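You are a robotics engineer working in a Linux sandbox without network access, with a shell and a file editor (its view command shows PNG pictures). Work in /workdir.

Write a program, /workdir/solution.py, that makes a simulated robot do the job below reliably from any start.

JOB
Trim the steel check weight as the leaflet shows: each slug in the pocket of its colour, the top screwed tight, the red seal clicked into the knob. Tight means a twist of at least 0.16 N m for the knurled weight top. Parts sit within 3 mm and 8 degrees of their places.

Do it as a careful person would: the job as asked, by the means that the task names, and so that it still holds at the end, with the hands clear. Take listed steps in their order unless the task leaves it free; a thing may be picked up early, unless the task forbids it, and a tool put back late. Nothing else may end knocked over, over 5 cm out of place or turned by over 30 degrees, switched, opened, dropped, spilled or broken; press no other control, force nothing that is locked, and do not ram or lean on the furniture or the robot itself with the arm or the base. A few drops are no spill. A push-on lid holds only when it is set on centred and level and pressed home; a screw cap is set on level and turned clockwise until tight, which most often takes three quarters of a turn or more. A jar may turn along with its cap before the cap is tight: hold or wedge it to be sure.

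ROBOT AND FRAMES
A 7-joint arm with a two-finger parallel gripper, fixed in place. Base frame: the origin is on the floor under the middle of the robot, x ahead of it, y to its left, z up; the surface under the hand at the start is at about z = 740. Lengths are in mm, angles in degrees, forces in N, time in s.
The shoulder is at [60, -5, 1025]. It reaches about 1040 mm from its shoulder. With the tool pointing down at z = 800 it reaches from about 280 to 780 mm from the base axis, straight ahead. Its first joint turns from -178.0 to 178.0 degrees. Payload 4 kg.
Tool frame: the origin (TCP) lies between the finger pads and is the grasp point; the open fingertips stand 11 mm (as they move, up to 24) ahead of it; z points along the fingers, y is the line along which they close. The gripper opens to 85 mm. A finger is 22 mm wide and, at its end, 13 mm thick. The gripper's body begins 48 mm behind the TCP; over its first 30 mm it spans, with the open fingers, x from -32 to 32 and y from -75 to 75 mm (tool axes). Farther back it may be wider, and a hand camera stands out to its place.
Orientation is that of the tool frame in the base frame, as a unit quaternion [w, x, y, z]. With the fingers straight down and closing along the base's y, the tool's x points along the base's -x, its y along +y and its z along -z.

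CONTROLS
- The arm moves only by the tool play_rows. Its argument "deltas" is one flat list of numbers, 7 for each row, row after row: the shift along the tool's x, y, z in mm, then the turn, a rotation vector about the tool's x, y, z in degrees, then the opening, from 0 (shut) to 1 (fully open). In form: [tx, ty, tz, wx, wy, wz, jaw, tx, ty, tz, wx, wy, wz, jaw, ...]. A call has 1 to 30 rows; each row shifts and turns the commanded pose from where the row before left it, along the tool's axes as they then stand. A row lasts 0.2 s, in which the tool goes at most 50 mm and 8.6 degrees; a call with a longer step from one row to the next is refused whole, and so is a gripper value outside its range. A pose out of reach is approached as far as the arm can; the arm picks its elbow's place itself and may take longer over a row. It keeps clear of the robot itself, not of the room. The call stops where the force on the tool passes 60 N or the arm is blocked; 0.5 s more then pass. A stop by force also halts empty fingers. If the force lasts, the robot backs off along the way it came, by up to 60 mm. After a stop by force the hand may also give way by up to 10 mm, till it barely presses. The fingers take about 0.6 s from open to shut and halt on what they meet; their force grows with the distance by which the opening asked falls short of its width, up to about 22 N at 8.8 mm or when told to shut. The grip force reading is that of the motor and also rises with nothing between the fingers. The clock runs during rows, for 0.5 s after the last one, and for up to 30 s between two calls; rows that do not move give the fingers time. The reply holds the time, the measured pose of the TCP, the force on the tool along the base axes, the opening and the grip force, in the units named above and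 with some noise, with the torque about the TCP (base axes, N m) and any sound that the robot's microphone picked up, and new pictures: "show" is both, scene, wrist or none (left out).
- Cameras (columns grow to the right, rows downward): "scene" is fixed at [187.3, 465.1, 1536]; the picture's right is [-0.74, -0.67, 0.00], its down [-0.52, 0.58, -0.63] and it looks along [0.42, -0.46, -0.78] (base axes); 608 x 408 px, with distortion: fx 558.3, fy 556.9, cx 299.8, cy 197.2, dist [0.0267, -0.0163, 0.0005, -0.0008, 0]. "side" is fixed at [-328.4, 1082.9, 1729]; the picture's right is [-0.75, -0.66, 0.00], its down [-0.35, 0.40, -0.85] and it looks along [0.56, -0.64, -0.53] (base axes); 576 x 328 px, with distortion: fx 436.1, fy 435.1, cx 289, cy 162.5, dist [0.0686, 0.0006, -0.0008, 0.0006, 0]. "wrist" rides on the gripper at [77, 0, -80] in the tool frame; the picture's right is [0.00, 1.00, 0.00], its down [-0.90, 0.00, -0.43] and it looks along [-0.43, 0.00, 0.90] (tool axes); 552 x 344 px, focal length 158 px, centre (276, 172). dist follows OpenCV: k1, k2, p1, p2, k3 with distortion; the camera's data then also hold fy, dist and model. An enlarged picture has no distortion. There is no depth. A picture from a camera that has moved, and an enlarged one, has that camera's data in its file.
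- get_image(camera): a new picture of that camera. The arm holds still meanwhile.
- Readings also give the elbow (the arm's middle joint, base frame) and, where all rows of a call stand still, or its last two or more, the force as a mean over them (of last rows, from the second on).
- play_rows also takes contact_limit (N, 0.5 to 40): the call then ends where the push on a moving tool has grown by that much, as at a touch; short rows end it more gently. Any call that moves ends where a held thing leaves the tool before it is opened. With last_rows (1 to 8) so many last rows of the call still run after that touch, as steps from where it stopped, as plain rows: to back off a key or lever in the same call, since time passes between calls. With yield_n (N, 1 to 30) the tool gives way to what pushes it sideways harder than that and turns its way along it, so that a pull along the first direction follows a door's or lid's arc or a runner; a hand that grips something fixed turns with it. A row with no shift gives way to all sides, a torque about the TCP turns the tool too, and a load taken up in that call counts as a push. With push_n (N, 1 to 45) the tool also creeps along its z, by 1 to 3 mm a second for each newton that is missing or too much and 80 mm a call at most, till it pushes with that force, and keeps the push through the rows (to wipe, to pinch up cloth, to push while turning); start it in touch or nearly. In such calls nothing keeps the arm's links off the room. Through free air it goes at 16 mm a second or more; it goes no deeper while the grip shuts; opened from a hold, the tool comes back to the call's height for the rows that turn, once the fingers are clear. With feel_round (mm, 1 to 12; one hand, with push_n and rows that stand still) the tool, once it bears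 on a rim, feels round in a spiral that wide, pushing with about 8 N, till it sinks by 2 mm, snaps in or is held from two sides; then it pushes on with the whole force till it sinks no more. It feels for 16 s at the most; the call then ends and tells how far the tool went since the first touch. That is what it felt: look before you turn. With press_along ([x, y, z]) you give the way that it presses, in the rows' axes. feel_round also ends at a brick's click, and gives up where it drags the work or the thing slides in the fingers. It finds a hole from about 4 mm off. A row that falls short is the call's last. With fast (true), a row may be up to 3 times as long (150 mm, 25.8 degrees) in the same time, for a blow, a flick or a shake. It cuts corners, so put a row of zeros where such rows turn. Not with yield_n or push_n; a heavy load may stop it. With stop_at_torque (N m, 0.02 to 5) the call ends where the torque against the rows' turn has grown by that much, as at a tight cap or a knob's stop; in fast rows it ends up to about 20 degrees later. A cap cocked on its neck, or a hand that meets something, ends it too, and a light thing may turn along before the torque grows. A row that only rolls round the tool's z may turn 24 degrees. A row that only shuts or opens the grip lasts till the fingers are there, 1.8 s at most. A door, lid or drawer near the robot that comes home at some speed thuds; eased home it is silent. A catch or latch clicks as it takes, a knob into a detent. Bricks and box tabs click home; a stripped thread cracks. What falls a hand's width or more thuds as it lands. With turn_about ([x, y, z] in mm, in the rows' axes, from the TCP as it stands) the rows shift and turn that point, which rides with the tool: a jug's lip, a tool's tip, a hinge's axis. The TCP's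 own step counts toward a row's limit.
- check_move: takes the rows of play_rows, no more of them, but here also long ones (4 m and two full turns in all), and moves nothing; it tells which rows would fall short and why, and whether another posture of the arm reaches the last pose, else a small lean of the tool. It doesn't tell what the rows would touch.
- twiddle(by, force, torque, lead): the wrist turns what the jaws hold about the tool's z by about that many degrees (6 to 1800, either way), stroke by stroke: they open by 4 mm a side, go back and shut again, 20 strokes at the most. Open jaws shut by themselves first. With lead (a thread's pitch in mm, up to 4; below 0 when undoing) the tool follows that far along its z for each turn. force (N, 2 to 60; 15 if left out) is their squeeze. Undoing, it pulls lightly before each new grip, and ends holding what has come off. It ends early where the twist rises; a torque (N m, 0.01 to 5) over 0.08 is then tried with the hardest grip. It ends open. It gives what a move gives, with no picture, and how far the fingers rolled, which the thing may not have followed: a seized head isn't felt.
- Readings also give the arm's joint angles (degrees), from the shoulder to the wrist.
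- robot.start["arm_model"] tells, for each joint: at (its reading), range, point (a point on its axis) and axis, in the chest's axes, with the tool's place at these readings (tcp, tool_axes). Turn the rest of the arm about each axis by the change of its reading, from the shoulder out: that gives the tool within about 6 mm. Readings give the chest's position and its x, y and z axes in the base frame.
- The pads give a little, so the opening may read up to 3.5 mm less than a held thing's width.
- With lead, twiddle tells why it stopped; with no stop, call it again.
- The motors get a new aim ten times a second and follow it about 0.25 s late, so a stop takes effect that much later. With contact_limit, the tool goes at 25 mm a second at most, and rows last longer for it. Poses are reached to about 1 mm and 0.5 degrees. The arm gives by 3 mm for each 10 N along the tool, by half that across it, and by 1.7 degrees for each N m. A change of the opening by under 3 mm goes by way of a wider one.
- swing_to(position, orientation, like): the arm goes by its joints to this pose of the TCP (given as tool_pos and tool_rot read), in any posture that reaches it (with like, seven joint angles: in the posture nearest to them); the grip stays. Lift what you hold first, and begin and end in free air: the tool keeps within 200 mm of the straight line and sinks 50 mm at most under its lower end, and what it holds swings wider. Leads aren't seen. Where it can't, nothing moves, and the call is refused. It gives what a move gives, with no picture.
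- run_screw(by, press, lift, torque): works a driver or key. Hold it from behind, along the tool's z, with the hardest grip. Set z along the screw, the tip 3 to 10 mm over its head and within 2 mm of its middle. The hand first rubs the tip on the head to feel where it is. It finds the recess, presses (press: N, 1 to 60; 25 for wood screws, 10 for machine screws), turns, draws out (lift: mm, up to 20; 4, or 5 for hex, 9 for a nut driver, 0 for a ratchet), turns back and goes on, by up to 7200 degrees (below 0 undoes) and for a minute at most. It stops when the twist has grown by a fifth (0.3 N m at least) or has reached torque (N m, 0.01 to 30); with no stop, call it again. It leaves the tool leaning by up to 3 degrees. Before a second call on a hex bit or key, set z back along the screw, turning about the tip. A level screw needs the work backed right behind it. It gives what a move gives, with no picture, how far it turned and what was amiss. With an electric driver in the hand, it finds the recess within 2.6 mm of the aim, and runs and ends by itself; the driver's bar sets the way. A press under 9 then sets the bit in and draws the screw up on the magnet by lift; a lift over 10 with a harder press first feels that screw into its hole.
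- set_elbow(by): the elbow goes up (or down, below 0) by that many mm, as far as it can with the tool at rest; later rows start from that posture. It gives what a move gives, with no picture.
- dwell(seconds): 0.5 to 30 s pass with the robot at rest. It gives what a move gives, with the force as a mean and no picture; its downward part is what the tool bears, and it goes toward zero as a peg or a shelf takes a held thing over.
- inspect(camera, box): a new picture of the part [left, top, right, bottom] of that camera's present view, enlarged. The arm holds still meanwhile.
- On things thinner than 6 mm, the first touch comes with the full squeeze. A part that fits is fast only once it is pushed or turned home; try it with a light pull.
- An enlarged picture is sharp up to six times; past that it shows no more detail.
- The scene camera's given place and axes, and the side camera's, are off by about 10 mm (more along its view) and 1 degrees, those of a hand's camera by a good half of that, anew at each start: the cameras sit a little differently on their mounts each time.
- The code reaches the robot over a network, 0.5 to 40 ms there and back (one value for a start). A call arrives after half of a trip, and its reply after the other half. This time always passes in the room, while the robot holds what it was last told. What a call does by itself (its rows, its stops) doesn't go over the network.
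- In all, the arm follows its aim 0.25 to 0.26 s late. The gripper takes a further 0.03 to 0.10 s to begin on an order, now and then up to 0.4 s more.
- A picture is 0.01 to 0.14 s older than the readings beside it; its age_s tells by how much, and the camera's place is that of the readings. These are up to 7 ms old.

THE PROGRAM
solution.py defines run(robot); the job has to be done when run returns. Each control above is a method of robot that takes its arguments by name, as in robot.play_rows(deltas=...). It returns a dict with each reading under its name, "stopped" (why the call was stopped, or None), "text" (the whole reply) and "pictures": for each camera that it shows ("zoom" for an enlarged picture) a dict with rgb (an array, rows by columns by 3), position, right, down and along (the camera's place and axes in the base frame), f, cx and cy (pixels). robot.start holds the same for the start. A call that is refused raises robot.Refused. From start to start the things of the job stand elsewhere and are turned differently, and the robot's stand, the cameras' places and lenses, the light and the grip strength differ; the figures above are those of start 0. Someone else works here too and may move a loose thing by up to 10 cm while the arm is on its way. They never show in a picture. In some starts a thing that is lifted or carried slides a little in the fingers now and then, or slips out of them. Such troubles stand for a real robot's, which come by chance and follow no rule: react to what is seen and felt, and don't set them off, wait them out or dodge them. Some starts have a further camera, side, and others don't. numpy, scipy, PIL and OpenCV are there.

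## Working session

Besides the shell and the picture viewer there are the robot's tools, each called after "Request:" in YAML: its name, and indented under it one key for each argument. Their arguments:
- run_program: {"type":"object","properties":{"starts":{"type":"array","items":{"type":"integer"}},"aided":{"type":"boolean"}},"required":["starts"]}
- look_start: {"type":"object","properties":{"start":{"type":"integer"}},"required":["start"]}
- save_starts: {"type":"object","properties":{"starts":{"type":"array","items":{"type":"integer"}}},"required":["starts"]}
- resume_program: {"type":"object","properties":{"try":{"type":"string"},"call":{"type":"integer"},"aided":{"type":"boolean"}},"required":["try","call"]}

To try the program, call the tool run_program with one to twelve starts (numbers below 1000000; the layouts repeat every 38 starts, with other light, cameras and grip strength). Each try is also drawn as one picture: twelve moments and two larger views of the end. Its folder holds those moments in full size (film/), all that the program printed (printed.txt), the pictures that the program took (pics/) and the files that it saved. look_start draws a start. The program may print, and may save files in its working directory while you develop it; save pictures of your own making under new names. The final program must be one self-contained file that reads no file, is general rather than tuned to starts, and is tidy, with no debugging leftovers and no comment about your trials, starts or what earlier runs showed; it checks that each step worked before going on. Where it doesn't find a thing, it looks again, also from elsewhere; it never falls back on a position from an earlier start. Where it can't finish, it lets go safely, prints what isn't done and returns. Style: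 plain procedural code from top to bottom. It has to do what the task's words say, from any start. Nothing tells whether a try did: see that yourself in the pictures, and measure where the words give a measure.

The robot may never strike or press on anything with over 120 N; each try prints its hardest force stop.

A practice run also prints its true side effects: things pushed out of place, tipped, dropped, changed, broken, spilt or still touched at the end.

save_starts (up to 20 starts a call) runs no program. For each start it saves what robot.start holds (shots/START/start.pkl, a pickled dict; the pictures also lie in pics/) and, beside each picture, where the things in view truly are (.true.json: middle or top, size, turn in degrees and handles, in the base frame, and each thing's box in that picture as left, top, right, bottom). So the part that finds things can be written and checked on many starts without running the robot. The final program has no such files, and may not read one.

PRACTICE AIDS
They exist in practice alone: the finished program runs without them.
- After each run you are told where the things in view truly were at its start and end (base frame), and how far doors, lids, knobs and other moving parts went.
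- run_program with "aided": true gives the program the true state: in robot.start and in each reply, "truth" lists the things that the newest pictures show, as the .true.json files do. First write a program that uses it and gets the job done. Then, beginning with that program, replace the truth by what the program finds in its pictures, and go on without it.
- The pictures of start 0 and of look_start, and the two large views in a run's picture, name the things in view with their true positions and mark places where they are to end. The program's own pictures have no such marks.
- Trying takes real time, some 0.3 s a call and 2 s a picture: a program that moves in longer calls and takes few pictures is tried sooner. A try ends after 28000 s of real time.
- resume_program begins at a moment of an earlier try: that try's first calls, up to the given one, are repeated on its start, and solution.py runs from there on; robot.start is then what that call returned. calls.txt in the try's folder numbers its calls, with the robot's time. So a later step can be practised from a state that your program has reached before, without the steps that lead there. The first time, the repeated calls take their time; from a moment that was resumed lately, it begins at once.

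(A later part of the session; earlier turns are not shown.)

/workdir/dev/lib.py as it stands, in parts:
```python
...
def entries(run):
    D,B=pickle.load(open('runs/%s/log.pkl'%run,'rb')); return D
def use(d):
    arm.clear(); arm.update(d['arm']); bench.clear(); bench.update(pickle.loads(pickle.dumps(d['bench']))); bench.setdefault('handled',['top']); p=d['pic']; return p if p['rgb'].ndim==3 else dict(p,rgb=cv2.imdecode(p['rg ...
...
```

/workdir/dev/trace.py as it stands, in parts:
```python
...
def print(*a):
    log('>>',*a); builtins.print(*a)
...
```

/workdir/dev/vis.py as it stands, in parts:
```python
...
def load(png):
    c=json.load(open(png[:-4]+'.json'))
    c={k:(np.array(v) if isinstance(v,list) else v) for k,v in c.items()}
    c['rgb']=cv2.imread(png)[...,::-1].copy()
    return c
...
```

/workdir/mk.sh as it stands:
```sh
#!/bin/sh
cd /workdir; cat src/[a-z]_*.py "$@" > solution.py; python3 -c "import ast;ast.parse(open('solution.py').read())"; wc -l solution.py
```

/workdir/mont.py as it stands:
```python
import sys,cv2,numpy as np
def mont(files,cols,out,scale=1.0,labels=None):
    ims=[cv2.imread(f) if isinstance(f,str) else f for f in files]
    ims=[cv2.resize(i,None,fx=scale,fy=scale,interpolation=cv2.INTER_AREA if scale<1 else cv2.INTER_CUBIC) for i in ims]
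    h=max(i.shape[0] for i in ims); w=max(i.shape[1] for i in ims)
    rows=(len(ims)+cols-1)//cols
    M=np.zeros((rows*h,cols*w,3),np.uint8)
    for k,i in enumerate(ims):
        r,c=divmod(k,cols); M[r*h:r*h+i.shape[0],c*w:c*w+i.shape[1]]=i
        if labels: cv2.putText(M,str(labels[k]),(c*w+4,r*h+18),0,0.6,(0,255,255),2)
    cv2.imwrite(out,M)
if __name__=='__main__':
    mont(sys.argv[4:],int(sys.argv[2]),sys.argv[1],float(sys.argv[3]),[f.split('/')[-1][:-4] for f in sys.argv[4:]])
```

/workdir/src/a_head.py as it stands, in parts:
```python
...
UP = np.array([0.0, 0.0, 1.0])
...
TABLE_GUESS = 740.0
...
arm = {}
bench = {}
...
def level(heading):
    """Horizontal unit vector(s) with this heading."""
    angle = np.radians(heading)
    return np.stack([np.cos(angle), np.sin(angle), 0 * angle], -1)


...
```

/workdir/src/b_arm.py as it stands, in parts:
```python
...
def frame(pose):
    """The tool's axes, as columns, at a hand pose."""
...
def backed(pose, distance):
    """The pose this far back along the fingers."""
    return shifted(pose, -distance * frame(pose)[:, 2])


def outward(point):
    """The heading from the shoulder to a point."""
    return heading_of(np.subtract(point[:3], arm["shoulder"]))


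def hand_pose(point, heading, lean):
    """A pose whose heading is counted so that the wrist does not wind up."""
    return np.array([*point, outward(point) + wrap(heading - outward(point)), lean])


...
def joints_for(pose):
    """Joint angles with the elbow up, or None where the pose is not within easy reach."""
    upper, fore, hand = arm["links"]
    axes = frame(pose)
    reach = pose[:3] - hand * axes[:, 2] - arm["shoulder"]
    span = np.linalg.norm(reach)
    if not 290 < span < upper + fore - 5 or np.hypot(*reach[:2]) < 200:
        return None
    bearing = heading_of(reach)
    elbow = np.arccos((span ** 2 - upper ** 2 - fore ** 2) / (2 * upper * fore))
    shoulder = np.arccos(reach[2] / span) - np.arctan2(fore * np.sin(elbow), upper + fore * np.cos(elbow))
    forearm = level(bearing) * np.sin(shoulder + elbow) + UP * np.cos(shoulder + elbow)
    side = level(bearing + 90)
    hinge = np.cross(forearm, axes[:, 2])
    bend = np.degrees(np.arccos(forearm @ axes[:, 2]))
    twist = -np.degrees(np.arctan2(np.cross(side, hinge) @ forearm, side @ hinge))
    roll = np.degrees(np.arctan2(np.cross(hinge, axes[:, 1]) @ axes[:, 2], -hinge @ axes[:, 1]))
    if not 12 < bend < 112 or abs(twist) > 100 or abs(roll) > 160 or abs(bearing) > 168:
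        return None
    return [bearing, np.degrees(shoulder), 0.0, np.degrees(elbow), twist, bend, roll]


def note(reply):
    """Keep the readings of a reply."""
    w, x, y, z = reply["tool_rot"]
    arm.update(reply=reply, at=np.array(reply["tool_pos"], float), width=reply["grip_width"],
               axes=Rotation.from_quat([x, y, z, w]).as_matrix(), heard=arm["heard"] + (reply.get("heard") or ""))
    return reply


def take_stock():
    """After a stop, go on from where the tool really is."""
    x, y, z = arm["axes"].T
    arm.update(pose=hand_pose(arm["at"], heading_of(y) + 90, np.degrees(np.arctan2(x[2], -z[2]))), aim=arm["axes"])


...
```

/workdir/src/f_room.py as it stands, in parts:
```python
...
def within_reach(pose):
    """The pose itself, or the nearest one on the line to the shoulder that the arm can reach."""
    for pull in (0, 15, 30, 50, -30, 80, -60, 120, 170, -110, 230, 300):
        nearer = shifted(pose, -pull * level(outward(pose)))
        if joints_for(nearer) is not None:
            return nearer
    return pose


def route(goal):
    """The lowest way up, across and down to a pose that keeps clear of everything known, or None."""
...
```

```bash
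cd /workdir && cat src/e_parts.py
```

```text
# ---------------------------------------------------------------- finding the loose parts

def length_of(name):
    return SHAPES[name][-1][1]


def middle_of(part):
    return part["foot"] + part["axis"] * length_of(part["name"]) / 2


def tilt_of(part):
    return round(np.degrees(np.arccos(np.clip(part["axis"][2], -1, 1))))


def apart(part, other):
    return np.linalg.norm(middle_of(part) - middle_of(other))


def upright(name, foot):
    """A part that stands on this point; eyes are the places from which a part has been seen."""
    return {"name": name, "foot": np.array(foot, float), "axis": UP, "floor": foot[2], "likeness": 1.0, "eyes": []}


def resting(name, place, floor, tilt, heading):
    """A part that rests over a place, tilted from the upright towards a heading."""
    up, across = np.cos(np.radians(tilt)), np.sin(np.radians(tilt))
    axis, half = UP * up + level(heading) * across, length_of(name) / 2
    height = max((half - along) * up + radius * across for *ends, radius in SHAPES[name] for along in ends)
    return dict(upright(name, [*place[:2], floor + height] - axis * half), axis=axis, floor=floor)


def end_for_end(part):
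    return dict(part, foot=part["foot"] + part["axis"] * length_of(part["name"]), axis=-part["axis"])


def basis(part):
    """Two directions across a part and its axis, as rows."""
    x, y, z = part["axis"]
    side = np.arctan2(y, x)
    cos, sin = np.cos(side), np.sin(side)
    return np.array([[z * cos, z * sin, -np.hypot(x, y)], [-sin, cos, 0], [x, y, z]])


@lru_cache(maxsize=None)
def rims(name, hidden, grow):
    """For each cylinder of a part, four circles that span it, in the part's own axes."""
    clouds = []
    for start, end, radius in SHAPES[name]:
        start, end, radius = max(start, hidden) - grow, end + grow, radius + grow
        circles = (start, radius - 1), (start + 1, radius), (end - 1, radius), (end, radius - 1)
        clouds.append(np.concatenate([CIRCLE * across + UP * along for along, across in circles]))
    return np.array(clouds)


def outlines(part, grow=0.0):
    """The points that span each cylinder of a part, less the length that is hidden at its foot."""
    return list(part["foot"] + rims(part["name"], part.get("hidden", 0), grow) @ basis(part))


def showing(part, grow=0.0):
    """The outlines of as much of a part as stands out: an upright wall of the top only mirrors the table."""
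    if part["name"] != "top" or 20 < tilt_of(part) < 160:
        return outlines(part, grow)
    if tilt_of(part) < 90:
        return outlines(dict(part, hidden=28), grow)
    return [outlines(part, grow)[0][:2 * len(CIRCLE)]]


def in_front(picture, cloud):
    """Points that span as much of a convex body as lies in front of the camera."""
    depth = (cloud - picture["eye"]) @ picture["axes"][:, 2] - 10
    front = depth > 0
    share = depth[front, None] / (depth[front, None] - depth[~front])
    cuts = cloud[front, None] + share[..., None] * (cloud[~front] - cloud[front, None])
    return np.concatenate([cloud[front], cuts.reshape(-1, 3)])


def cover(picture, clouds):
    """The window of the picture where these convex bodies show, and how much of each pixel they cover."""
    pixels = [project(picture, in_front(picture, cloud)) for cloud in clouds]
    pixels = [points for points in pixels if len(points)] or [np.full((1, 2), -9.0)]
    size = np.array(picture["rgb"].shape[1::-1])
    low = np.clip(np.concatenate(pixels).min(0).astype(int) - 2, 0, size - 1)
    high = np.clip(np.concatenate(pixels).max(0).astype(int) + 3, low + 1, size)
    mask = np.zeros((high - low)[::-1], np.uint8)
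    for points in pixels:
        cv2.fillConvexPoly(mask, cv2.convexHull(np.int32((points - low) * 16)), 255, cv2.LINE_AA, 4)
    return np.s_[low[1]:high[1], low[0]:high[0]], mask / np.float32(255)


def shown(picture, things):
    """A layer that is 1 where any of these things shows, each a list of convex bodies."""
    layer = np.zeros(picture["rgb"].shape[:2], np.float32)
    for window, mask in (cover(picture, clouds) for clouds in things):
        layer[window] = np.maximum(layer[window], mask)
    return layer


def total(picture, layer, clouds):
    """The sum of a layer over what these bodies cover, and the area of that."""
    window, mask = cover(picture, clouds)
    return float((mask * layer[window]).sum()), float(mask.sum())


def with_clues(picture, expected=None):
    """Add layers that tell, from -1 to 1, how much each pixel looks like each material and part."""
    tint = tints(cv2.GaussianBlur(picture["rgb"], (0, 0), 0.8))
    orange = np.where(picture["rgb"][..., 0] > 245, np.maximum(tint["orange"], 0.2), tint["orange"])
    unlike_wood = np.maximum(tint["yellow"] - 1.4 * orange - 0.03, tint["yellow"] + tint["orange"] - 0.62)
    unlike_wood += shown(picture, [outlines(bench["parts"]["body"])[1:]])
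    walls = [outlines(bench["parts"][name], 1.0)[0] for name in ("body", "top") if name in bench["parts"]]
    mirror = shown(picture, [[wall] for wall in walls]) - shown(picture, [[wall[-2 * len(CIRCLE):]] for wall in walls])
    brass = np.minimum(tint["yellow"] - 0.13 - 0.16 * mirror, unlike_wood) / 0.06  # mirror images are paler
    table = (tint["green"] - 0.45 * bench["green"]) / (0.3 * bench["green"])
    layers = {"brass": brass, "table": table, "blue": (tint["blue"] - 0.14) / 0.06,
              "red": np.minimum(tint["red"] - 0.24, 0.16 - tint["yellow"]) / 0.06,
              "green": np.minimum((tint["green"] - bench["green"] - 0.05) / 0.05, -brass),
              "steel": np.minimum(-table, (0.14 - np.max([tint[name] for name in SLUG_RADIUS], 0)) / 0.04)}
    layers = {name: np.clip(layer, -1, 1).astype(np.float32) for name, layer in layers.items()}

    # What the fitted parts, the leaflets and the fingers cover is no evidence, unless a part is expected there.
    fitted = {name: outlines(bench["parts"][name], 1.0) for name in bench["fitted"]}
    slugs = [fitted[name] for name in SLUG_RADIUS if name in fitted and "top" not in fitted]
    sheets = [[corners] for corners in bench["leaflets"]]
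    fingers = [[corners] for corners in finger_corners()]
    free = shown(picture, [outlines(expected, 1.5)] if expected else [])
    layers["steel"] = np.minimum(layers["steel"], 1 - shown(picture, [*fitted.values(), *sheets, *fingers]) + free)
    ceiling = 1 - shown(picture, slugs + sheets) + free
    layers.update({name: np.minimum(layers[name], ceiling) for name in ("brass", "red", "green", "blue")})

    streak = int(4 * picture["f"] / (picture["eye"][2] - bench["table"]))
    closed = cv2.morphologyEx(layers["brass"], cv2.MORPH_CLOSE, np.ones((streak + 1, streak + 1)))
    layers["brass"] = np.where(tint["light"] > 235, closed, layers["brass"])  # glints count as brass
    lit = np.clip((tint["light"] / np.median(tint["light"]) - 0.9) / 0.3, -1, 1)
    layers["yellow"] = np.minimum(layers["brass"], 0.5 * lit)
    layers["colour"] = np.max([layers[name] for name in ("brass", "red", "green", "blue")], 0)
    for name in SLUG_RADIUS:
        either = cv2.morphologyEx(np.maximum(layers["brass"], layers[name]), cv2.MORPH_CLOSE, np.ones((3, 3)))
        stray = 0 if name == "yellow" else 1.5 * np.maximum(layers[name], 0)
        layers[name, "wall"], layers[name, "end"] = either - stray, stray + 0.5 * layers[name]
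    layers["seal", "wall"], layers["top", "wall"] = layers["red"], layers["steel"]
    layers["tipped top"] = np.maximum(layers["steel"], -0.3)  # some of it mirrors the table however it lies
    return {**picture, **layers, "light": tint["light"]}


def agreement(picture, part):
    """The evidence in the picture for a part in this pose, and the area that it covers."""
    name = part["name"]
    layer = "tipped top" if name == "top" and 20 < tilt_of(part) < 160 else (name, "wall")
    evidence, area = total(picture, picture[layer], showing(part))
    eye_along = (picture["eye"] - part["foot"]) @ part["axis"]
    end = np.clip(eye_along, 0, length_of(name))
    if name in SLUG_RADIUS and end != eye_along:  # both ends of a slug are painted
        paint = part["foot"] + (CIRCLE * (SLUG_RADIUS[name] - 1.2) + UP * end) @ basis(part)
        evidence += total(picture, picture[name, "end"], [paint])[0]
    return evidence, area


def likeness(picture, part):
    """About 1 where the part fills its outline, with bare table round it."""
    evidence, area = agreement(picture, part)
    window, wide = cover(picture, outlines(part, 4.0))
    border = np.maximum(wide - shown(picture, [showing(part, 0.3)])[window], 0)
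    more = np.maximum(picture["steel" if part["name"] == "top" else "colour"][window], 0)
    bare = np.maximum(picture["table"][window], 0)
    score = evidence / (area + 20) - float((border * (more + 0.25 * (1 - bare))).sum() / (border.sum() + 1))
    pixels = project(picture, np.concatenate(showing(part)))
    score -= 2 * ((pixels < 0) | (pixels > picture["rgb"].shape[1::-1])).any(1).mean()
    if part["name"] == "top" and part["axis"][2] > 0.9:
        face = part["foot"] + length_of("top") * UP + CIRCLE * np.array([1.5, 3, 9, 12])[:, None, None]
        light = sample(picture, picture["light"], face)
        score -= 0.4 * (np.percentile(light[:2], 20) > 0.7 * np.median(light[2:]))  # the knob has a dark hole
    return score


def best_fit(picture, make, steps, tolerance):
    """Vary the numbers that make() turns into a part, from zero on, till it agrees best with the picture."""
    simplex = np.vstack([np.zeros(len(steps)), np.diag(steps)])
    best = minimize(lambda values: -agreement(picture, make(values))[0], simplex[0], method="Nelder-Mead",
                    options={"initial_simplex": simplex, "xatol": tolerance, "fatol": np.inf, "maxfev": 200})
    return make(best.x)


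def refit(picture, part, step, tolerance):
    """Shift a resting part, and turn it if it lies, to where the picture shows it."""
    place, tilt, heading = middle_of(part)[:2], tilt_of(part), heading_of(part["axis"])

    def moved(values):
        return resting(part["name"], place + values[:2], part["floor"], tilt, heading + 4 * values[2:].sum())

    return best_fit(picture, moved, [step] * (3 if tilt % 180 else 2), tolerance)


def floors_behind(picture, pixel):
    """The heights of the surfaces on which a part that shows at this pixel may rest."""
    floors, table_hidden = [], False
    for name in ("body", "top"):
        base = bench["parts"].get(name)
        for _, end, radius in SHAPES[name] if base and tilt_of(base) == 0 else ():
            face = base["foot"] + end * UP
            misses = [np.hypot(*(on_plane(picture, pixel, face[2] + rise) - face)[:2]) for rise in (0, 7, 16, 25)]
            table_hidden |= name in bench["fitted"] and misses[0] < radius
            if radius > 15 and min(misses) < radius + 2:
                floors.append(face[2])
    if table_hidden:
        return floors
    around = on_plane(picture, pixel, bench["table"] + RACK_HEIGHT) + 16 * CIRCLE[None]
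    raised = np.mean(sample(picture, np.maximum(picture["table"], picture["colour"]), around) < 0) > 0.4
    return floors + [bench["table"] + height for height in (0, RACK_HEIGHT / 2, RACK_HEIGHT)[:3 if raised else 1]]


def within(points, parts, margin=0.0):
    """Whether any of these points lies within any of these parts."""
    for part in parts:
        local = (points - part["foot"]) @ basis(part).T
        along, across = local[..., 2], np.hypot(local[..., 0], local[..., 1])
        if any(((start < along) & (along < end) & (across < radius + margin)).any()
               for start, end, radius in SHAPES[part["name"]]):
            return True
    return False


def blobs(picture, layer, middle, half, size, count):
    """The pixels of the most marked patches of about this size in a layer, within half of a point."""
    pitch = size / 5
    grid = plane_grid(middle, half, pitch)
    marked = np.maximum(sample(picture, layer, grid), 0)
    response = cv2.GaussianBlur(marked, (0, 0), 4) - cv2.GaussianBlur(marked, (0, 0), 12)
    peaks = (response == cv2.dilate(response, np.ones((11, 11)))) & (response > 0.2)
    peaks &= np.linalg.norm(grid - middle, axis=-1) < half
    return project(picture, grid[peaks][np.argsort(-response[peaks])[:count]])


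def candidates(picture, names, middle, half):
    """The poses of these parts that the picture may show within half of a point."""
    small, big = [name for name in names if name != "top"], [name for name in names if name == "top"]
    seeds = [(small, pixel) for pixel in blobs(picture, picture["colour"], middle, half, 6, 16) if small]
    seeds += [(big, pixel) for pixel in blobs(picture, picture["steel"], middle, half, 22, 6) if big]
    kinds = [(pixel, name, floor, tilt) for group, pixel in seeds
             for floor in (floors_behind(picture, pixel) if group is small else [bench["table"]])
             for name in group for tilt in RESTING_TILTS[name] if name in small + bench["handled"] or tilt % 180 == 0]
    found = []
    for pixel, name, floor, tilt in kinds:
        place = on_plane(picture, pixel, middle_of(resting(name, middle, floor, tilt, 0))[2])
        guesses = [resting(name, place, floor, tilt, heading) for heading in range(0, 360 if tilt % 180 else 1, 30)]
        rough = refit(picture, max(guesses, key=lambda guess: agreement(picture, guess)[0]), 4.0, 0.8)
        solid = [part for other, part in bench["parts"].items() if other in bench["fitted"] or other == "top" != name]
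        if likeness(picture, rough) < 0.15 or within(middle_of(rough), solid, 3):
            continue
        for turn in range(0, 360, 45 if tilt % 180 and name not in SLUG_RADIUS else 360):
            guess = resting(name, middle_of(rough), floor, tilt, heading_of(rough["axis"]) + turn)
            part = refit(picture, guess, 3.0 if name == "top" else 1.0, 0.08)
            unusual = 0.04 * (tilt > 0) + 0.04 * (floor != bench["table"])
            found.append(dict(part, likeness=likeness(picture, part) - unusual, eyes=[tuple(picture["eye"])]))
    return found


def weighed(part):
    """A candidate with its merit in all the views of its place, and with the eyes of those views."""
    matches = dict.fromkeys(part["eyes"], part["likeness"])
    for other in bench["sightings"]:
        if apart(part, other) < 14 and other["eyes"] != part["eyes"]:
            parallel = part["axis"] @ other["axis"]
            same = part["name"] == other["name"] and (abs(parallel) if part["name"] in SLUG_RADIUS else parallel) > 0.9
            match = same * other["likeness"] * np.exp(-(apart(part, other) / 5) ** 2)
            matches[other["eyes"][0]] = max(matches.get(other["eyes"][0], 0), match)
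    elsewhere = part["name"] in bench["parts"] and apart(part, bench["parts"][part["name"]]) > 120
    return dict(part, merit=np.mean(list(matches.values())) - 0.15 * elsewhere, eyes=list(matches))


def recognise(picture, names, middle, half):
    """Give each part the patch that is most like it, and each patch to one part at the most."""
    seen = [part for part in candidates(picture, names, middle, half) if part["likeness"] > 0.35]
    bench["sightings"] = seen + [part for part in bench["sightings"]
                                 if np.linalg.norm(part["eyes"][0] - picture["eye"]) > 30]
    parts = {}
    for part in sorted(map(weighed, seen), key=lambda part: -part["merit"]):
        size = total(picture, picture["table"], outlines(part))[1]
        shared = [size + total(picture, picture["table"], outlines(other))[1]
                  - total(picture, picture["table"], outlines(part) + outlines(other))[1] for other in parts.values()]
        mistaken = any(other["name"] == part["name"] and apart(part, other) < 12 for other in bench["mistaken"])
        if part["name"] not in parts and max(shared, default=0) < 0.3 * size and not mistaken:
            parts[part["name"]] = part
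    return parts
```

```bash
cd /workdir && ls runs/034_start9 | head -40; sed -n 145,200p runs/034_start9/calls.txt | cut -c1-250; grep -l "SHORT" runs/0*/log.txt | head -40
```

```text
calls.txt
film
film.png
log.pkl
log.txt
pics
printed.txt
solution.py
state_151.pkl
state_205.pkl
state_207.pkl
state_209.pkl
state_211.pkl
state_213.pkl
state_215.pkl
state_217.pkl
state_219.pkl
state_221.pkl
state_223.pkl
state_225.pkl
state_227.pkl
state_229.pkl
state_231.pkl
state_233.pkl
state_235.pkl
state_237.pkl
state_239.pkl
state_241.pkl
145 174.8 s play_rows
146 179.5 s play_rows
147 182.2 s play_rows
148 183.8 s play_rows
149 185.3 s dwell
150 186.4 s play_rows
151 189.4 s set_elbow
152 194.0 s play_rows
153 194.9 s play_rows
154 194.9 s inspect
155 196.9 s play_rows
156 197.8 s play_rows
157 197.8 s inspect
158 197.8 s inspect
159 197.9 s inspect
160 197.9 s inspect
161 197.9 s inspect
162 197.9 s inspect
163 202.9 s play_rows
164 203.8 s play_rows
165 203.8 s inspect
166 203.9 s inspect
167 203.9 s inspect
168 203.9 s inspect
169 204.0 s inspect
170 204.0 s inspect
171 210.4 s play_rows
172 211.4 s play_rows
173 211.4 s inspect
174 211.4 s inspect
175 211.4 s inspect
176 211.4 s inspect
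177 211.5 s inspect
178 211.5 s inspect
179 216.6 s play_rows
180 217.5 s play_rows
181 217.5 s inspect
182 217.6 s inspect
183 217.6 s inspect
184 217.6 s inspect
185 217.6 s inspect
186 217.7 s inspect
187 223.9 s play_rows
188 224.8 s play_rows
189 224.9 s inspect
190 224.9 s inspect
191 224.9 s inspect
192 224.9 s inspect
193 224.9 s inspect
194 225.0 s inspect
195 229.2 s play_rows
196 230.3 s play_rows
197 231.2 s play_rows
198 231.2 s inspect
199 231.3 s inspect
200 231.3 s inspect
runs/028_start28/log.txt
runs/028_start36/log.txt
runs/031_start40/log.txt
runs/032_start54/log.txt
runs/033_start72/log.txt
runs/034_start68/log.txt
runs/034_start9/log.txt
```

```bash
cd /workdir && cat dev/lib.py; python3 - <<'E'
import pickle
d=pickle.load(open('shots/0/start.pkl','rb'))
print(d['arm_model'])
E
```

```text
import glob,pickle,sys,os
import numpy as np, cv2
os.chdir('/workdir')
for f in sorted(glob.glob('/workdir/src/[a-z]_*.py')): exec(compile(open(f).read(),f,'exec'),globals())
sys.path.insert(0,'/workdir')
from mont import mont
from dev.vis import load
np.set_printoptions(precision=2,suppress=True,linewidth=200)
FULL={n:n+' tipped slug' for n in SLUG_RADIUS}; FULL.update(top='knurled weight top',seal='red seal')
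def bgr(a): return np.clip(a,0,255).astype(np.uint8)[...,::-1].copy()
def gains_of(folder,centre):
    px=[]
    for f in sorted(glob.glob(folder+'/pics/*zoom.png'))[6:12]:
        p=calibrated(load(f)); px.append(sample(p,p['rgb'],plane_grid(centre,4,1)).reshape(-1,3))
    px=np.concatenate(px); px=px[px.max(1)<240]
    return np.median(px.mean(1,keepdims=True)/px,0)
arm['balance']=np.ones(3)

def entries(run):
    D,B=pickle.load(open('runs/%s/log.pkl'%run,'rb')); return D
def use(d):
    arm.clear(); arm.update(d['arm']); bench.clear(); bench.update(pickle.loads(pickle.dumps(d['bench']))); bench.setdefault('handled',['top']); p=d['pic']; return p if p['rgb'].ndim==3 else dict(p,rgb=cv2.imdecode(p['rgb'],1))
def grid_of(ims,cols,out,size=(480,300)):
    ims=[cv2.resize(i if i.ndim==3 else cv2.cvtColor(i,cv2.COLOR_GRAY2BGR),size) for i in ims]
    while len(ims)%cols: ims.append(ims[0]*0)
    cv2.imwrite(out,np.vstack([np.hstack(ims[i:i+cols]) for i in range(0,len(ims),cols)]))
def show(layer): return np.clip(layer*100+128,0,255).astype(np.uint8)
def draw(p,part,im,col=(0,255,255)):
    for c in outlines(part): cv2.polylines(im,[cv2.convexHull(np.int32(project(p,c)))],True,col,1)
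    return im
def use_all(run,calls):
    D,B=pickle.load(open('runs/%s/log.pkl'%run,'rb')); d=[d for d in D if d['calls']<=calls][-1]; p=use(d)
    bench.update(cells=B['cells'],bare=B['bare'],littered=B['littered']); bench.setdefault('failed poses',[])
    for k,v in d.get('maps',{}).items(): bench[k]=np.unpackbits(v)[:B['bare'].size].reshape(B['bare'].shape).astype(bool)
    return d,p
{'at': [-2.21, 11.99, 16.89, 82.37, -3.47, 86.15, -161.02], 'range': [[-175.0, 175.0], [-126.0, 126.0], [-175.0, 175.0], [2.0, 145.0], [-175.0, 175.0], [-117.0, 117.0], [-175.0, 175.0]], 'point': [[60.0, 0.0, -128.4], [59.8, -5.4, 0.0], [103.2, -13.4, 205.8], [148.9, -9.1, 411.2], [347.6, -70.7, 396.8], [447.6, -104.9, 389.7], [447.7, -104.7, 222.3]], 'axis': [[0.0, 0.0, 1.0], [0.0385, 0.9993, 0.0], [-0.2076, 0.008, -0.9782], [0.3208, 0.9452, -0.0604], [-0.9435, 0.3245, 0.0671], [0.3253, 0.9456, 0.0001], [-0.0001, -0.0001, 1.0]], 'slides': [False, False, False, False, False, False, False], 'tcp': [447.7, -104.7, 80.2], 'tool_axes': [[-1.0, 0.0, -0.0001], [0.0, 1.0, 0.0001], [0.0001, 0.0001, -1.0]]}
```

```bash
cd /workdir && for r in 028_start28 028_start36 031_start40 032_start54 033_start72 034_start68; do echo == $r; grep -B2 -A2 SHORT runs/$r/log.txt | cut -c1-520 | head -12; done; cat runs/034_start9/pics/$(ls runs/034_start9/pics | grep json | tail -1) | head -50; cat dev/ed.py
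```

```text
== 028_start28
[349.8 c269]   proud seal 0.0
[352.6 c273]    stop:  snap [635.6, 190.8, 913.8] [-4.0, -2.6, 17.5] [-0.08, 0.13, 0.01]
[352.6 c273]    SHORT clock: 354.9 tool_pos: [635.6, 190.8, 913.8] tool_rot: [-0.001, 0.987, 0.161, 0.002] wrist_force: [-4.0, -2.6, 17.5] moment: [-0.08, 0.13, 0.01] grip_width: 0.1 grip_force: 33.0 joint angles: [4.1, 50.6, -33.4, 59.7, 25.9, 76.0, -14.9] elbow: [381.2, 17.2, 1294.6] joints allow a turn about the tool's z of: [190.0, -210.0] chest position: [-0.3, -0.4, 1024.8] chest axes: [[1.0, 0.0, 0.0005], [0.0,  [4.1, 50.6, -33.4, 59.7, 25.9, 76.0, -14.9] wanted [634.5 190.1 901.   18.3   0. ]
[354.9 c273]   feel True [ 1.1  0.7 12.8]
[354.9 c274]    SHORT clock: 356.2 tool_pos: [632.9, 189.9, 937.3] tool_rot: [-0.003, 0.987, 0.161, -0.001] wrist_force: [-0.5, -0.1, 0.3] moment: [0.04, 0.0, -0.01] grip_width: 0.1 grip_force: 30.7 joint angles: [4.3, 49.3, -33.5, 57.6, 24.9, 79.4, -13.9] elbow: [374.5, 18.3, 1303.1] joints allow a turn about the tool's z of: [180.0, -200.0] chest position: [0.1, -0.2, 1024.8] chest axes: [[1.0, 0.0, 0.0], [0.0, 1.0,  [4.3, 49.3, -33.5, 57.6, 24.9, 79.4, -13.9] wanted [634.5 190.1 949.2  18.3   0. ]
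[356.2 c274]   press 18 -0.4 snap
[356.2 c274] >> Done: the slugs are in their pockets, the top is tight and the seal has clicked in.
== 028_start36
[340.2 c262]   proud seal 0.5
[343.0 c266]    stop:  snap [190.6, -636.7, 914.0] [-0.6, 3.5, 16.0] [0.13, 0.03, 0.0]
[343.0 c266]    SHORT clock: 345.4 tool_pos: [190.6, -636.7, 914.0] tool_rot: [0.002, 0.774, -0.634, 0.004] wrist_force: [-0.6, 3.5, 16.0] moment: [0.13, 0.03, 0.0] grip_width: 0.0 grip_force: 28.6 joint angles: [-86.2, 55.3, -22.8, 45.6, 18.8, 81.3, -8.6] elbow: [77.2, -345.5, 1263.4] joints allow a turn about the tool's z of: [180.0, -200.0] chest position: [-0.1, 0.6, 1024.8] chest axes: [[1.0, 0.0, 0.0001], [0.0, 1 [-86.2, 55.3, -22.8, 45.6, 18.8, 81.3, -8.6] wanted [ 189.8 -635.6  901.   -78.5    0. ]
[345.4 c266]   feel True [ 0.8 -1.1 13. ]
[345.4 c267]    SHORT clock: 346.7 tool_pos: [190.1, -636.4, 936.6] tool_rot: [-0.003, 0.774, -0.633, -0.001] wrist_force: [0.7, 0.2, 0.2] moment: [0.01, -0.02, 0.01] grip_width: 0.0 grip_force: 31.4 joint angles: [-85.4, 55.3, -22.4, 41.1, 18.2, 86.2, -7.7] elbow: [81.4, -345.1, 1261.8] joints allow a turn about the tool's z of: [180.0, -190.0] chest position: [-0.0, 0.2, 1024.8] chest axes: [[1.0, 0.0, 0.0], [0.0, 1. [-85.4, 55.3, -22.4, 41.1, 18.2, 86.2, -7.7] wanted [ 189.8 -635.6  949.2  -78.5    0. ]
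[346.7 c267]   press 18 -0.2 snap
[346.7 c267] >> Done: the slugs are in their pockets, the top is tight and the seal has clicked in.
== 031_start40
[380.3 c283]   proud seal 0.0
[383.1 c287]    stop:  snap [685.0, 190.5, 913.9] [-3.5, -0.8, 15.4] [-0.03, 0.11, 0.01]
[383.1 c287]    SHORT clock: 385.4 tool_pos: [685.0, 190.5, 913.9] tool_rot: [-0.001, 0.989, 0.146, 0.004] wrist_force: [-3.5, -0.8, 15.4] moment: [-0.03, 0.11, 0.01] grip_width: 0.0 grip_force: 32.8 joint angles: [10.8, 55.4, -18.2, 44.3, 15.1, 81.6, -6.8] elbow: [400.6, 59.5, 1263.8] joints allow a turn about the tool's z of: [180.0, -190.0] chest position: [-0.5, -0.0, 1024.7] chest axes: [[1.0, 0.0, 0.0005], [0.0,  [10.8, 55.4, -18.2, 44.3, 15.1, 81.6, -6.8] wanted [684.6 190.3 901.5  16.9   0. ]
[385.4 c287]   feel True [ 0.4  0.2 12.4]
[385.4 c288]    SHORT clock: 386.8 tool_pos: [684.3, 189.9, 937.1] tool_rot: [0.002, 0.989, 0.15, -0.005] wrist_force: [-0.6, -0.8, -0.7] moment: [-0.01, -0.03, 0.04] grip_width: 0.0 grip_force: 30.8 joint angles: [11.5, 55.6, -18.0, 39.3, 14.9, 87.1, -5.5] elbow: [400.9, 62.9, 1267.1] joints allow a turn about the tool's z of: [180.0, -190.0] chest position: [-0.1, 0.1, 1024.7] chest axes: [[1.0, 0.0, 0.0], [0.0, 1.0, [11.5, 55.6, -18.0, 39.3, 14.9, 87.1, -5.5] wanted [684.6 190.3 949.7  16.9   0. ]
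[386.8 c288]   press 18 -0.8 snap
[386.8 c288] >> Done: the slugs are in their pockets, the top is tight and the seal has clicked in.
== 032_start54
[349.6 c262]   proud seal 1.0
[352.3 c266]    stop:  snap [314.5, 583.6, 914.0] [-0.7, -2.5, 16.0] [-0.09, 0.02, 0.0]
[352.3 c266]    SHORT clock: 354.6 tool_pos: [314.5, 583.6, 914.0] tool_rot: [-0.005, 0.838, 0.545, 0.004] wrist_force: [-0.7, -2.5, 16.0] moment: [-0.09, 0.02, 0.0] grip_width: 0.0 grip_force: 16.9 joint angles: [54.7, 54.4, -31.7, 50.6, 25.6, 79.8, -13.0] elbow: [265.5, 272.4, 1271.5] joints allow a turn about the tool's z of: [180.0, -200.0] chest position: [-0.2, -0.3, 1024.7] chest axes: [[1.0, 0.0, 0.0002], [0.0, [54.7, 54.4, -31.7, 50.6, 25.6, 79.8, -13.0] wanted [314.9 583.2 901.1  66.4   0. ]
[354.6 c266]   feel True [-0.4  0.4 12.9]
[354.6 c267]    SHORT clock: 355.9 tool_pos: [314.0, 583.4, 935.8] tool_rot: [0.003, 0.836, 0.549, -0.002] wrist_force: [0.7, 0.8, 0.4] moment: [0.03, -0.01, -0.01] grip_width: 0.0 grip_force: 21.9 joint angles: [56.0, 54.4, -31.4, 46.1, 25.2, 85.0, -11.5] elbow: [253.2, 275.1, 1273.3] joints allow a turn about the tool's z of: [180.0, -200.0] chest position: [-0.0, 0.1, 1024.7] chest axes: [[1.0, 0.0, 0.0], [0.0, 1.0, [56.0, 54.4, -31.4, 46.1, 25.2, 85.0, -11.5] wanted [314.9 583.2 949.3  66.4   0. ]
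[355.9 c267]   press 18 -0.3 snap
[355.9 c267] >> Done: the slugs are in their pockets, the top is tight and the seal has clicked in.
== 033_start72
[772.6 c574]   proud seal 0.0
[775.4 c578]    stop:  snap [635.8, 90.1, 914.0] [-5.4, -2.2, 17.0] [-0.06, 0.14, 0.0]
[775.4 c578]    SHORT clock: 777.8 tool_pos: [635.8, 90.1, 914.0] tool_rot: [-0.001, 0.997, 0.077, 0.002] wrist_force: [-5.4, -2.2, 17.0] moment: [-0.06, 0.14, 0.0] grip_width: 0.0 grip_force: 11.1 joint angles: [-7.7, 47.9, -35.3, 66.3, 26.5, 73.2, -17.0] elbow: [366.8, -47.8, 1308.5] joints allow a turn about the tool's z of: [200.0, -210.0] chest position: [-0.4, -0.3, 1025.0] chest axes: [[1.0, 0.0, 0.0005], [0.0,  [-7.7, 47.9, -35.3, 66.3, 26.5, 73.2, -17.0] wanted [635.3  90.4 901.    8.9   0. ]
[777.8 c578]   feel True [ 0.5 -0.3 13. ]
[777.8 c579]    SHORT clock: 779.1 tool_pos: [635.8, 89.1, 937.1] tool_rot: [-0.002, 0.997, 0.081, -0.001] wrist_force: [-0.9, -0.5, 0.9] moment: [-0.01, -0.01, -0.01] grip_width: 0.0 grip_force: 17.4 joint angles: [-8.0, 47.2, -37.0, 63.5, 26.7, 77.3, -16.1] elbow: [361.8, -49.0, 1314.6] joints allow a turn about the tool's z of: [200.0, -210.0] chest position: [-0.0, -0.2, 1025.0] chest axes: [[1.0, 0.0, 0.0], [0.0,  [-8.0, 47.2, -37.0, 63.5, 26.7, 77.3, -16.1] wanted [635.3  90.4 949.2   8.9   0. ]
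[779.1 c579]   press 18 -0.2 snap
[779.1 c579] >> Done: the slugs are in their pockets, the top is tight and the seal has clicked in.
== 034_start68
[641.9 c539]   proud seal 0.5
[645.7 c544]    stop:  snap [733.3, 189.4, 914.3] [-4.3, -0.3, 16.3] [-0.06, 0.16, 0.0]
[645.7 c544]    SHORT clock: 648.0 tool_pos: [733.3, 189.4, 914.3] tool_rot: [-0.005, 0.99, 0.139, 0.03] wrist_force: [-4.3, -0.3, 16.3] moment: [-0.06, 0.16, 0.0] grip_width: 0.0 grip_force: 28.1 joint angles: [12.0, 61.6, -15.7, 30.3, 13.9, 85.6, -3.9] elbow: [422.5, 71.7, 1224.1] joints allow a turn about the tool's z of: [180.0, -180.0] chest position: [-0.5, -0.1, 1025.0] chest axes: [[1.0, 0.0, 0.0005], [0.0, 1.0 [12.0, 61.6, -15.7, 30.3, 13.9, 85.6, -3.9] wanted [734.  190.4 900.9  15.8   3. ]
[648.0 c544]   feel True [-0.7 -1.  13.4]
[648.0 c545]    SHORT clock: 649.3 tool_pos: [733.0, 192.2, 935.0] tool_rot: [-0.002, 0.99, 0.139, 0.024] wrist_force: [0.3, -0.4, -0.5] moment: [-0.02, 0.02, 0.02] grip_width: 0.0 grip_force: 30.6 joint angles: [13.2, 62.8, -15.2, 23.5, 13.8, 91.7, -3.2] elbow: [426.5, 80.4, 1217.0] joints allow a turn about the tool's z of: [180.0, -180.0] chest position: [-0.0, -0.0, 1025.0] chest axes: [[1.0, 0.0, 0.0], [0.0, 1.0,  [13.2, 62.8, -15.2, 23.5, 13.8, 91.7, -3.2] wanted [734.  190.4 949.1  15.8   3. ]
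[649.3 c545]   press 18 0.2 snap
[649.3 c545] >> Done: the slugs are in their pockets, the top is tight and the seal has clicked in.
{"position": [548.7, -340.9, 1152.4], "right": [-0.5707, -0.8212, 0.0012], "down": [-0.8175, 0.5683, 0.0936], "along": [-0.0775, 0.0525, -0.9956], "f": 437.4, "cx": -213.6, "cy": 163.7, "age_s": 0.029}def sub(f,a,b):
    f='/workdir/src/'+[n for n in __import__('os').listdir('/workdir/src') if n[0]==f][0] if len(f)==1 else f
    s=open(f).read(); assert s.count(a)==1,(f,a,s.count(a)); open(f,'w').write(s.replace(a,b))
def cut(f,start,end,new):
    f='/workdir/src/'+[n for n in __import__('os').listdir('/workdir/src') if n[0]==f][0] if len(f)==1 else f
    s=open(f).read(); assert s.count(start)==1,(start,s.count(start)); a=s.index(start); b=s.index(end,a+1) if end else len(s)
    open(f,'w').write(s[:a]+new+s[b:])
```

```bash
cd /workdir && cat dev/routetest.py; cat > t.py <<'E'
exec(open('dev/lib.py').read())
import json
for run in sorted(glob.glob('runs/03[123]_start*')):
    try: D=entries(run[5:])
    except Exception as e: continue
    d=D[0]; use(d)
    body=bench['parts']['body']['foot']; ahead=outward(body)
    out=[]
    for back, aside in ((110, 0), (110, 210), (110, -210), (250, 0), (20, 330), (20, -330), (0, 0)):
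        point = body - back * level(ahead) + aside * level(ahead + 90) + 310 * UP
        j=joints_for(within_reach(hand_pose(point, ahead, 20)))
        out.append(None if j is None else round(j[1]))
    print(run[5:], round(np.hypot(*body[:2])), round(ahead), out)
E
python3 t.py
```

```text
exec(open('dev/lib.py').read())
import time
rng=np.random.default_rng(0); bad=tot=0; T=0; worst=0
for run in sorted(glob.glob('runs/028_start*'))+['runs/030_start29','runs/030_start5','runs/030_start24']:
    D=entries(run[5:]); d=D[2]; use(d); bench['failed poses']=[]
    body=bench['parts']['body']['foot']; arm['held']=None; arm['opening']=arm['width']=26
    boxes,pts=hand_boxes(26),obstacles()
    poses=[]
    while len(poses)<50:
        m=body+[*rng.uniform(-230,230,2),10]
        p=backed(hand_pose(m,outward(m)+rng.uniform(-150,150),rng.choice([-40,-20,0,0,20,40,60])),rng.choice([55,80,130]))
        if joints_for(p) is not None and gap(p,boxes,pts)>8 and lowest(p,boxes).min()>750: poses.append(p)
    n=0
    for a,b in zip(poses[::2],poses[1::2]):
        arm['pose']=a; t=time.process_time(); r=route(b); dt=time.process_time()-t; T+=dt; worst=max(worst,dt); tot+=1
        if r is None:
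            n+=1
            if len(sys.argv)>1: print('  ',a,b,'r %.0f %.0f turn %.0f %.0f'%(np.hypot(*a[:2]),np.hypot(*b[:2]),a[3]-outward(a),b[3]-outward(b)))
    bad+=n; print(run,n)
print(bad,tot,T/tot,worst)
031_start38 602 15 [4, 12, 12, -11, 32, 32, 19]
031_start39 602 15 [4, 12, 12, -11, 32, 32, 19]
031_start40 711 17 [19, 25, 25, 0, 47, 47, 34]
031_start41 641 9 [9, 17, 17, -10, 36, 36, 24]
031_start42 602 15 [4, 12, 12, -11, 32, 32, 19]
031_start43 598 51 [6, 14, 14, -13, 33, 33, 21]
031_start44 592 10 [3, 11, 11, -13, 30, 30, 17]
031_start45 550 19 [-3, 7, 7, -7, 26, 26, 12]
031_start47 601 -35 [5, 13, 13, -10, 33, 33, 20]
031_start48 601 15 [4, 12, 12, -11, 32, 32, 19]
031_start49 553 16 [-2, 7, 7, -7, 26, 26, 12]
031_start50 614 20 [6, 14, 14, -14, 33, 33, 20]
032_start51 650 14 [11, 18, 18, -9, 38, 38, 25]
032_start52 642 9 [9, 17, 17, -10, 36, 36, 24]
032_start53 618 -81 [12, 19, 19, -7, 40, 40, 27]
032_start54 663 66 [16, 23, 23, -2, 44, 44, 31]
032_start55 547 37 [-2, 7, 7, -14, 27, 27, 13]
032_start56 662 18 [12, 19, 19, -7, 39, 39, 27]
032_start57 574 74 [6, 14, 14, -9, 33, 33, 20]
032_start58 567 22 [0, 9, 9, -11, 28, 28, 14]
032_start59 592 10 [3, 11, 11, -13, 30, 30, 17]
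032_start60 602 64 [8, 16, 16, -11, 35, 35, 23]
032_start61 553 16 [-2, 7, 7, -7, 26, 26, 12]
032_start63 604 58 [8, 15, 15, -12, 35, 35, 22]
033_start64 602 15 [4, 12, 12, -11, 32, 32, 19]
033_start65 552 16 [-2, 7, 7, -7, 26, 26, 12]
033_start66 663 18 [12, 19, 19, -7, 40, 40, 27]
033_start67 699 -83 [23, 30, 30, 5, 56, 56, 40]
033_start68 760 16 [25, 31, 31, 7, 54, 54, 42]
033_start69 663 66 [16, 23, 23, -2, 44, 44, 31]
033_start70 711 17 [19, 25, 25, 0, 47, 47, 34]
033_start71 604 58 [8, 15, 15, -12, 35, 35, 22]
033_start72 642 9 [9, 17, 17, -10, 36, 36, 24]
033_start73 574 26 [1, 10, 10, -10, 29, 29, 16]
033_start74 662 -78 [18, 24, 24, -1, 46, 46, 33]
033_start75 553 -34 [-1, 8, 8, -13, 27, 27, 13]
```

```bash
cd /workdir && cp -r src src_c6 && python3 - <<'E'
from dev.ed import *
sub('b','''    forearm = level(bearing)''','''    if shoulder < 0.03:  # with the upper arm past the vertical, the first joint may wind up
        return None
    forearm = level(bearing)''')
sub('f','(0, 15, 30, 50, -30, 80, -60, 120, 170, -110, 230, 300)','(0, 15, -15, 30, -30, 50, -60, 80, -110, 120, -170, 170, -230, 230, 300)')
E
cat > t.py <<'E'
exec(open('dev/lib.py').read())
import json
seen=set()
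for run in sorted(glob.glob('runs/03[123]_start*')):
    try: D=entries(run[5:])
    except Exception as e: continue
    d=D[2]; use(d); arm['held']=None; arm['opening']=arm['width']=85
    body=bench['parts']['body']['foot']; ahead=outward(body)
    out=[]; bad=[]
    centre=body+96*UP; n=0
    for turn, lean, distance, back, aside in ((0, 15, 170, 30, 110), (0, 15, 170, 30, -110), (-55, 25, 80, 20, 0),
                                              (-110, 0, 65, 20, 0), (0, 5, 50, 80, 0), (110, 0, 65, 20, 0),
                                              (55, 25, 80, 20, 0), (0, 0, 50, 20, 0)):
        pose = backed(hand_pose(centre - back * level(ahead) + aside * level(ahead + 90), ahead + turn, lean), distance)
        if joints_for(pose) is None: continue
        if n and route(pose) is None: bad.append(('cal',turn,aside))
        n+=1; arm['pose']=pose
    for shift in (np.zeros(3),70*level(137.),70*level(274.),70*level(51.)):
      for back, aside in ((110, 0), (110, 210), (110, -210), (250, 0), (20, 330), (20, -330), (0, 0)):
        point = body - (back+shift[0]) * level(ahead) + (aside+shift[1]) * level(ahead + 90) + 310 * UP
        g=within_reach(hand_pose(point, ahead, 20))
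        j=joints_for(g)
        if not shift.any(): out.append(None if j is None else (round(j[1]),round(np.linalg.norm(g[:3]-point))))
        if route(g) is None: bad.append((back,aside,int(shift[0])))
        else: arm['pose']=g
    fb=[joints_for(hand_pose(radius * level(ahead + turn) + (TABLE_GUESS + 340) * UP, ahead + turn, 15)) for turn, radius in ((0, 520), (0, 440), (25, 560), (-25, 560), (60, 520), (-60, 520))]
    print(run[5:], round(np.hypot(*body[:2])), round(ahead), n, out[0],out[3],bad,[None if j is None else round(j[1]) for j in fb])
E
python3 t.py
```

```text
031_start38 602 15 8 (4, 0) (8, 170) [] [10, None, 17, 15, 16, 12]
031_start39 602 15 8 (4, 0) (8, 170) [] [10, None, 17, 15, 16, 12]
031_start40 711 17 8 (19, 0) (2, 15) [] [10, None, 17, 15, 17, 12]
031_start41 641 9 8 (9, 0) (5, 110) [] [10, None, 17, 16, 15, 13]
031_start42 602 15 8 (4, 0) (8, 170) [] [10, None, 17, 15, 16, 12]
031_start43 598 51 8 (6, 0) (2, 110) [] [13, 2, 22, 16, 21, 10]
031_start44 592 10 8 (3, 0) (7, 170) [] [10, None, 17, 15, 16, 13]
031_start45 550 19 8 (5, 60) (9, 230) [] [10, None, 18, 15, 17, 12]
031_start47 601 -35 8 (5, 0) (9, 170) [] [11, None, 15, 20, 11, 19]
031_start48 601 15 8 (4, 0) (8, 170) [] [10, None, 17, 15, 16, 12]
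031_start49 553 16 8 (6, 60) (10, 230) [] [10, None, 17, 15, 16, 12]
031_start50 614 20 8 (6, 0) (2, 110) [] [10, None, 18, 15, 17, 12]
032_start51 650 14 8 (11, 0) (7, 110) [] [10, None, 17, 15, 16, 13]
032_start52 642 9 8 (9, 0) (5, 110) [] [10, None, 17, 16, 15, 13]
032_start53 618 -81 8 (12, 0) (2, 60) [] [17, 6, 19, 26, 10, 25]
032_start54 663 66 8 (16, 0) (2, 30) [] [15, 4, 24, 17, 23, 10]
032_start55 547 37 8 (2, 30) (2, 170) [] [12, None, 20, 15, 19, 10]
032_start56 662 18 8 (12, 0) (2, 60) [] [10, None, 18, 15, 17, 12]
032_start57 574 74 8 (6, 0) (2, 110) [] [16, 6, 25, 18, 24, 10]
032_start58 567 22 8 (2, 15) (4, 170) [] [10, None, 18, 15, 17, 12]
032_start59 592 10 8 (3, 0) (7, 170) [] [10, None, 17, 15, 16, 13]
032_start60 602 64 8 (8, 0) (4, 110) [] [15, 4, 24, 17, 23, 10]
032_start61 553 16 8 (2, 30) (2, 170) [] [10, None, 17, 15, 16, 12]
032_start63 604 58 8 (8, 0) (4, 110) [] [14, 3, 23, 17, 22, 10]
033_start64 602 15 8 (4, 0) (8, 170) [] [10, None, 17, 15, 16, 12]
033_start65 552 16 8 (6, 60) (10, 230) [] [10, None, 17, 15, 16, 12]
033_start66 663 18 8 (12, 0) (2, 60) [] [10, None, 18, 15, 17, 12]
033_start67 699 -83 8 (23, 0) (5, 0) [] [17, 7, 19, 27, 11, 25]
033_start68 760 16 8 (25, 0) (7, 0) [] [10, None, 17, 15, 16, 12]
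033_start69 663 66 8 (16, 0) (2, 30) [] [15, 4, 24, 17, 23, 10]
033_start70 711 17 8 (19, 0) (2, 15) [] [10, None, 17, 15, 17, 12]
033_start71 604 58 8 (8, 0) (4, 110) [] [14, 3, 23, 17, 22, 10]
033_start72 642 9 8 (9, 0) (5, 110) [] [10, None, 17, 15, 15, 13]
033_start73 574 26 8 (3, 15) (5, 170) [] [11, None, 19, 15, 18, 11]
033_start74 662 -78 8 (18, 0) (3, 30) [] [17, 6, 19, 26, 10, 24]
033_start75 553 -34 8 (3, 30) (3, 170) [] [11, None, 15, 19, 11, 19]
```

```bash
cd /workdir && python3 - <<'E'
from dev.ed import *
sub('d','(0, 440)','(0, 480)')
E
cat > dev/unwind.py <<'E'

def run(robot):
    arm.update(robot=robot, opening=60, held=None, heard="")
    note(robot.start)
    arm["shoulder"]=np.array([60,-5,1025.]); arm["links"]=np.array([420.8,314.3,309.5])
    take_stock()
    print(arm["pose"], robot.start["joint angles"], joints_for(arm["pose"]))
    for dz in (0,30,100):
        pose=hand_pose(520*level(outward(arm["pose"]))+(1080+dz)*UP,outward(arm["pose"]),15)
        x, y, z, w = Rotation.from_matrix(frame(pose)).as_quat().tolist()
        try:
            r=robot.swing_to(position=pose[:3].tolist(), orientation=[w, x, y, z], like=np.array(joints_for(pose)).tolist())
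            print(r["text"]); break
        except robot.Refused as e: print("refused",e)
E
./mk.sh dev/unwind.py; ls runs | grep -c .
```

```text
1554 solution.py
148
```

Request:
resume_program:
  try: "034_start9"
  call: 205
  aided: true

```text
start 9: the program ran to its end; ended at 241 s after 1 calls; force stops 0; side effects: none; picture: runs/035_start9/film.png
truly, at the start (base frame, mm): red tipped slug middle [361.0, -267.0, 754.0], turned 134.0 degrees; blue tipped slug middle [698.0, -104.0, 754.0], turned 118.0 degrees; green tipped slug middle [591.0, -355.0, 754.0], turned -13.0 degrees; yellow tipped slug middle [378.0, -325.0, 754.0], turned 104.0 degrees; knurled weight top middle [425.0, -414.0, 768.0], turned -103.0 degrees; red seal middle [526.0, -197.0, 748.0], turned -161.0 degrees; pan carrier middle [728.0, -14.0, 748.0], turned -130.0 degrees; slug holder middle [626.0, -215.0, 747.0], turned -135.0 degrees; check weight body middle [513.0, -314.0, 788.0], turned -135.0 degrees
truly, at the end (base frame, mm): red tipped slug middle [530.0, -314.0, 834.0], turned 146.0 degrees; blue tipped slug middle [512.0, -332.0, 834.0], turned 99.0 degrees; green tipped slug middle [495.0, -315.0, 834.0], turned -18.0 degrees; yellow tipped slug middle [513.0, -297.0, 834.0], turned 118.0 degrees; knurled weight top middle [331.0, -517.0, 776.0], turned 102.0 degrees; red seal middle [526.0, -197.0, 748.0], turned -161.0 degrees; check weight body middle [513.0, -314.0, 788.0], turned -135.0 degrees; slug holder middle [626.0, -215.0, 747.0], turned -135.0 degrees; check weight leaflet middle [683.0, -507.0, 873.0], turned -136.0 degrees
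[ 504.6        -338.         1033.5         -36.60338503   20.06807048] [-175.5, -47.6, -88.8, 84.5, -62.1, 80.4, 46.3] [np.float64(-36.88698550311143), np.float64(20.798611924554372), 0.0, np.float64(86.63593956570526), np.float64(-0.12266455841866046), np.float64(52.49766766411048), np.float64(0.34105959077264947)]
clock: 241.3
tool_pos: [416.2, -311.1, 1080.2]
tool_rot: [0.041, 0.941, -0.312, 0.124]
wrist_force: [-0.1, 0.1, 0.1]
moment: [0.0, -0.03, 0.01]
grip_width: 59.8
grip_force: 0.1
joint angles: [-43.9, 11.6, -2.0, 89.1, -1.0, 64.4, 5.5]
elbow: [116.3, -63.2, 1435.3]
chest position: [0.1, 0.0, 1024.8]
chest axes: [[1.0, 0.0, 0.0], [0.0, 1.0, 0.0], [0.0, 0.0, 1.0]]
```

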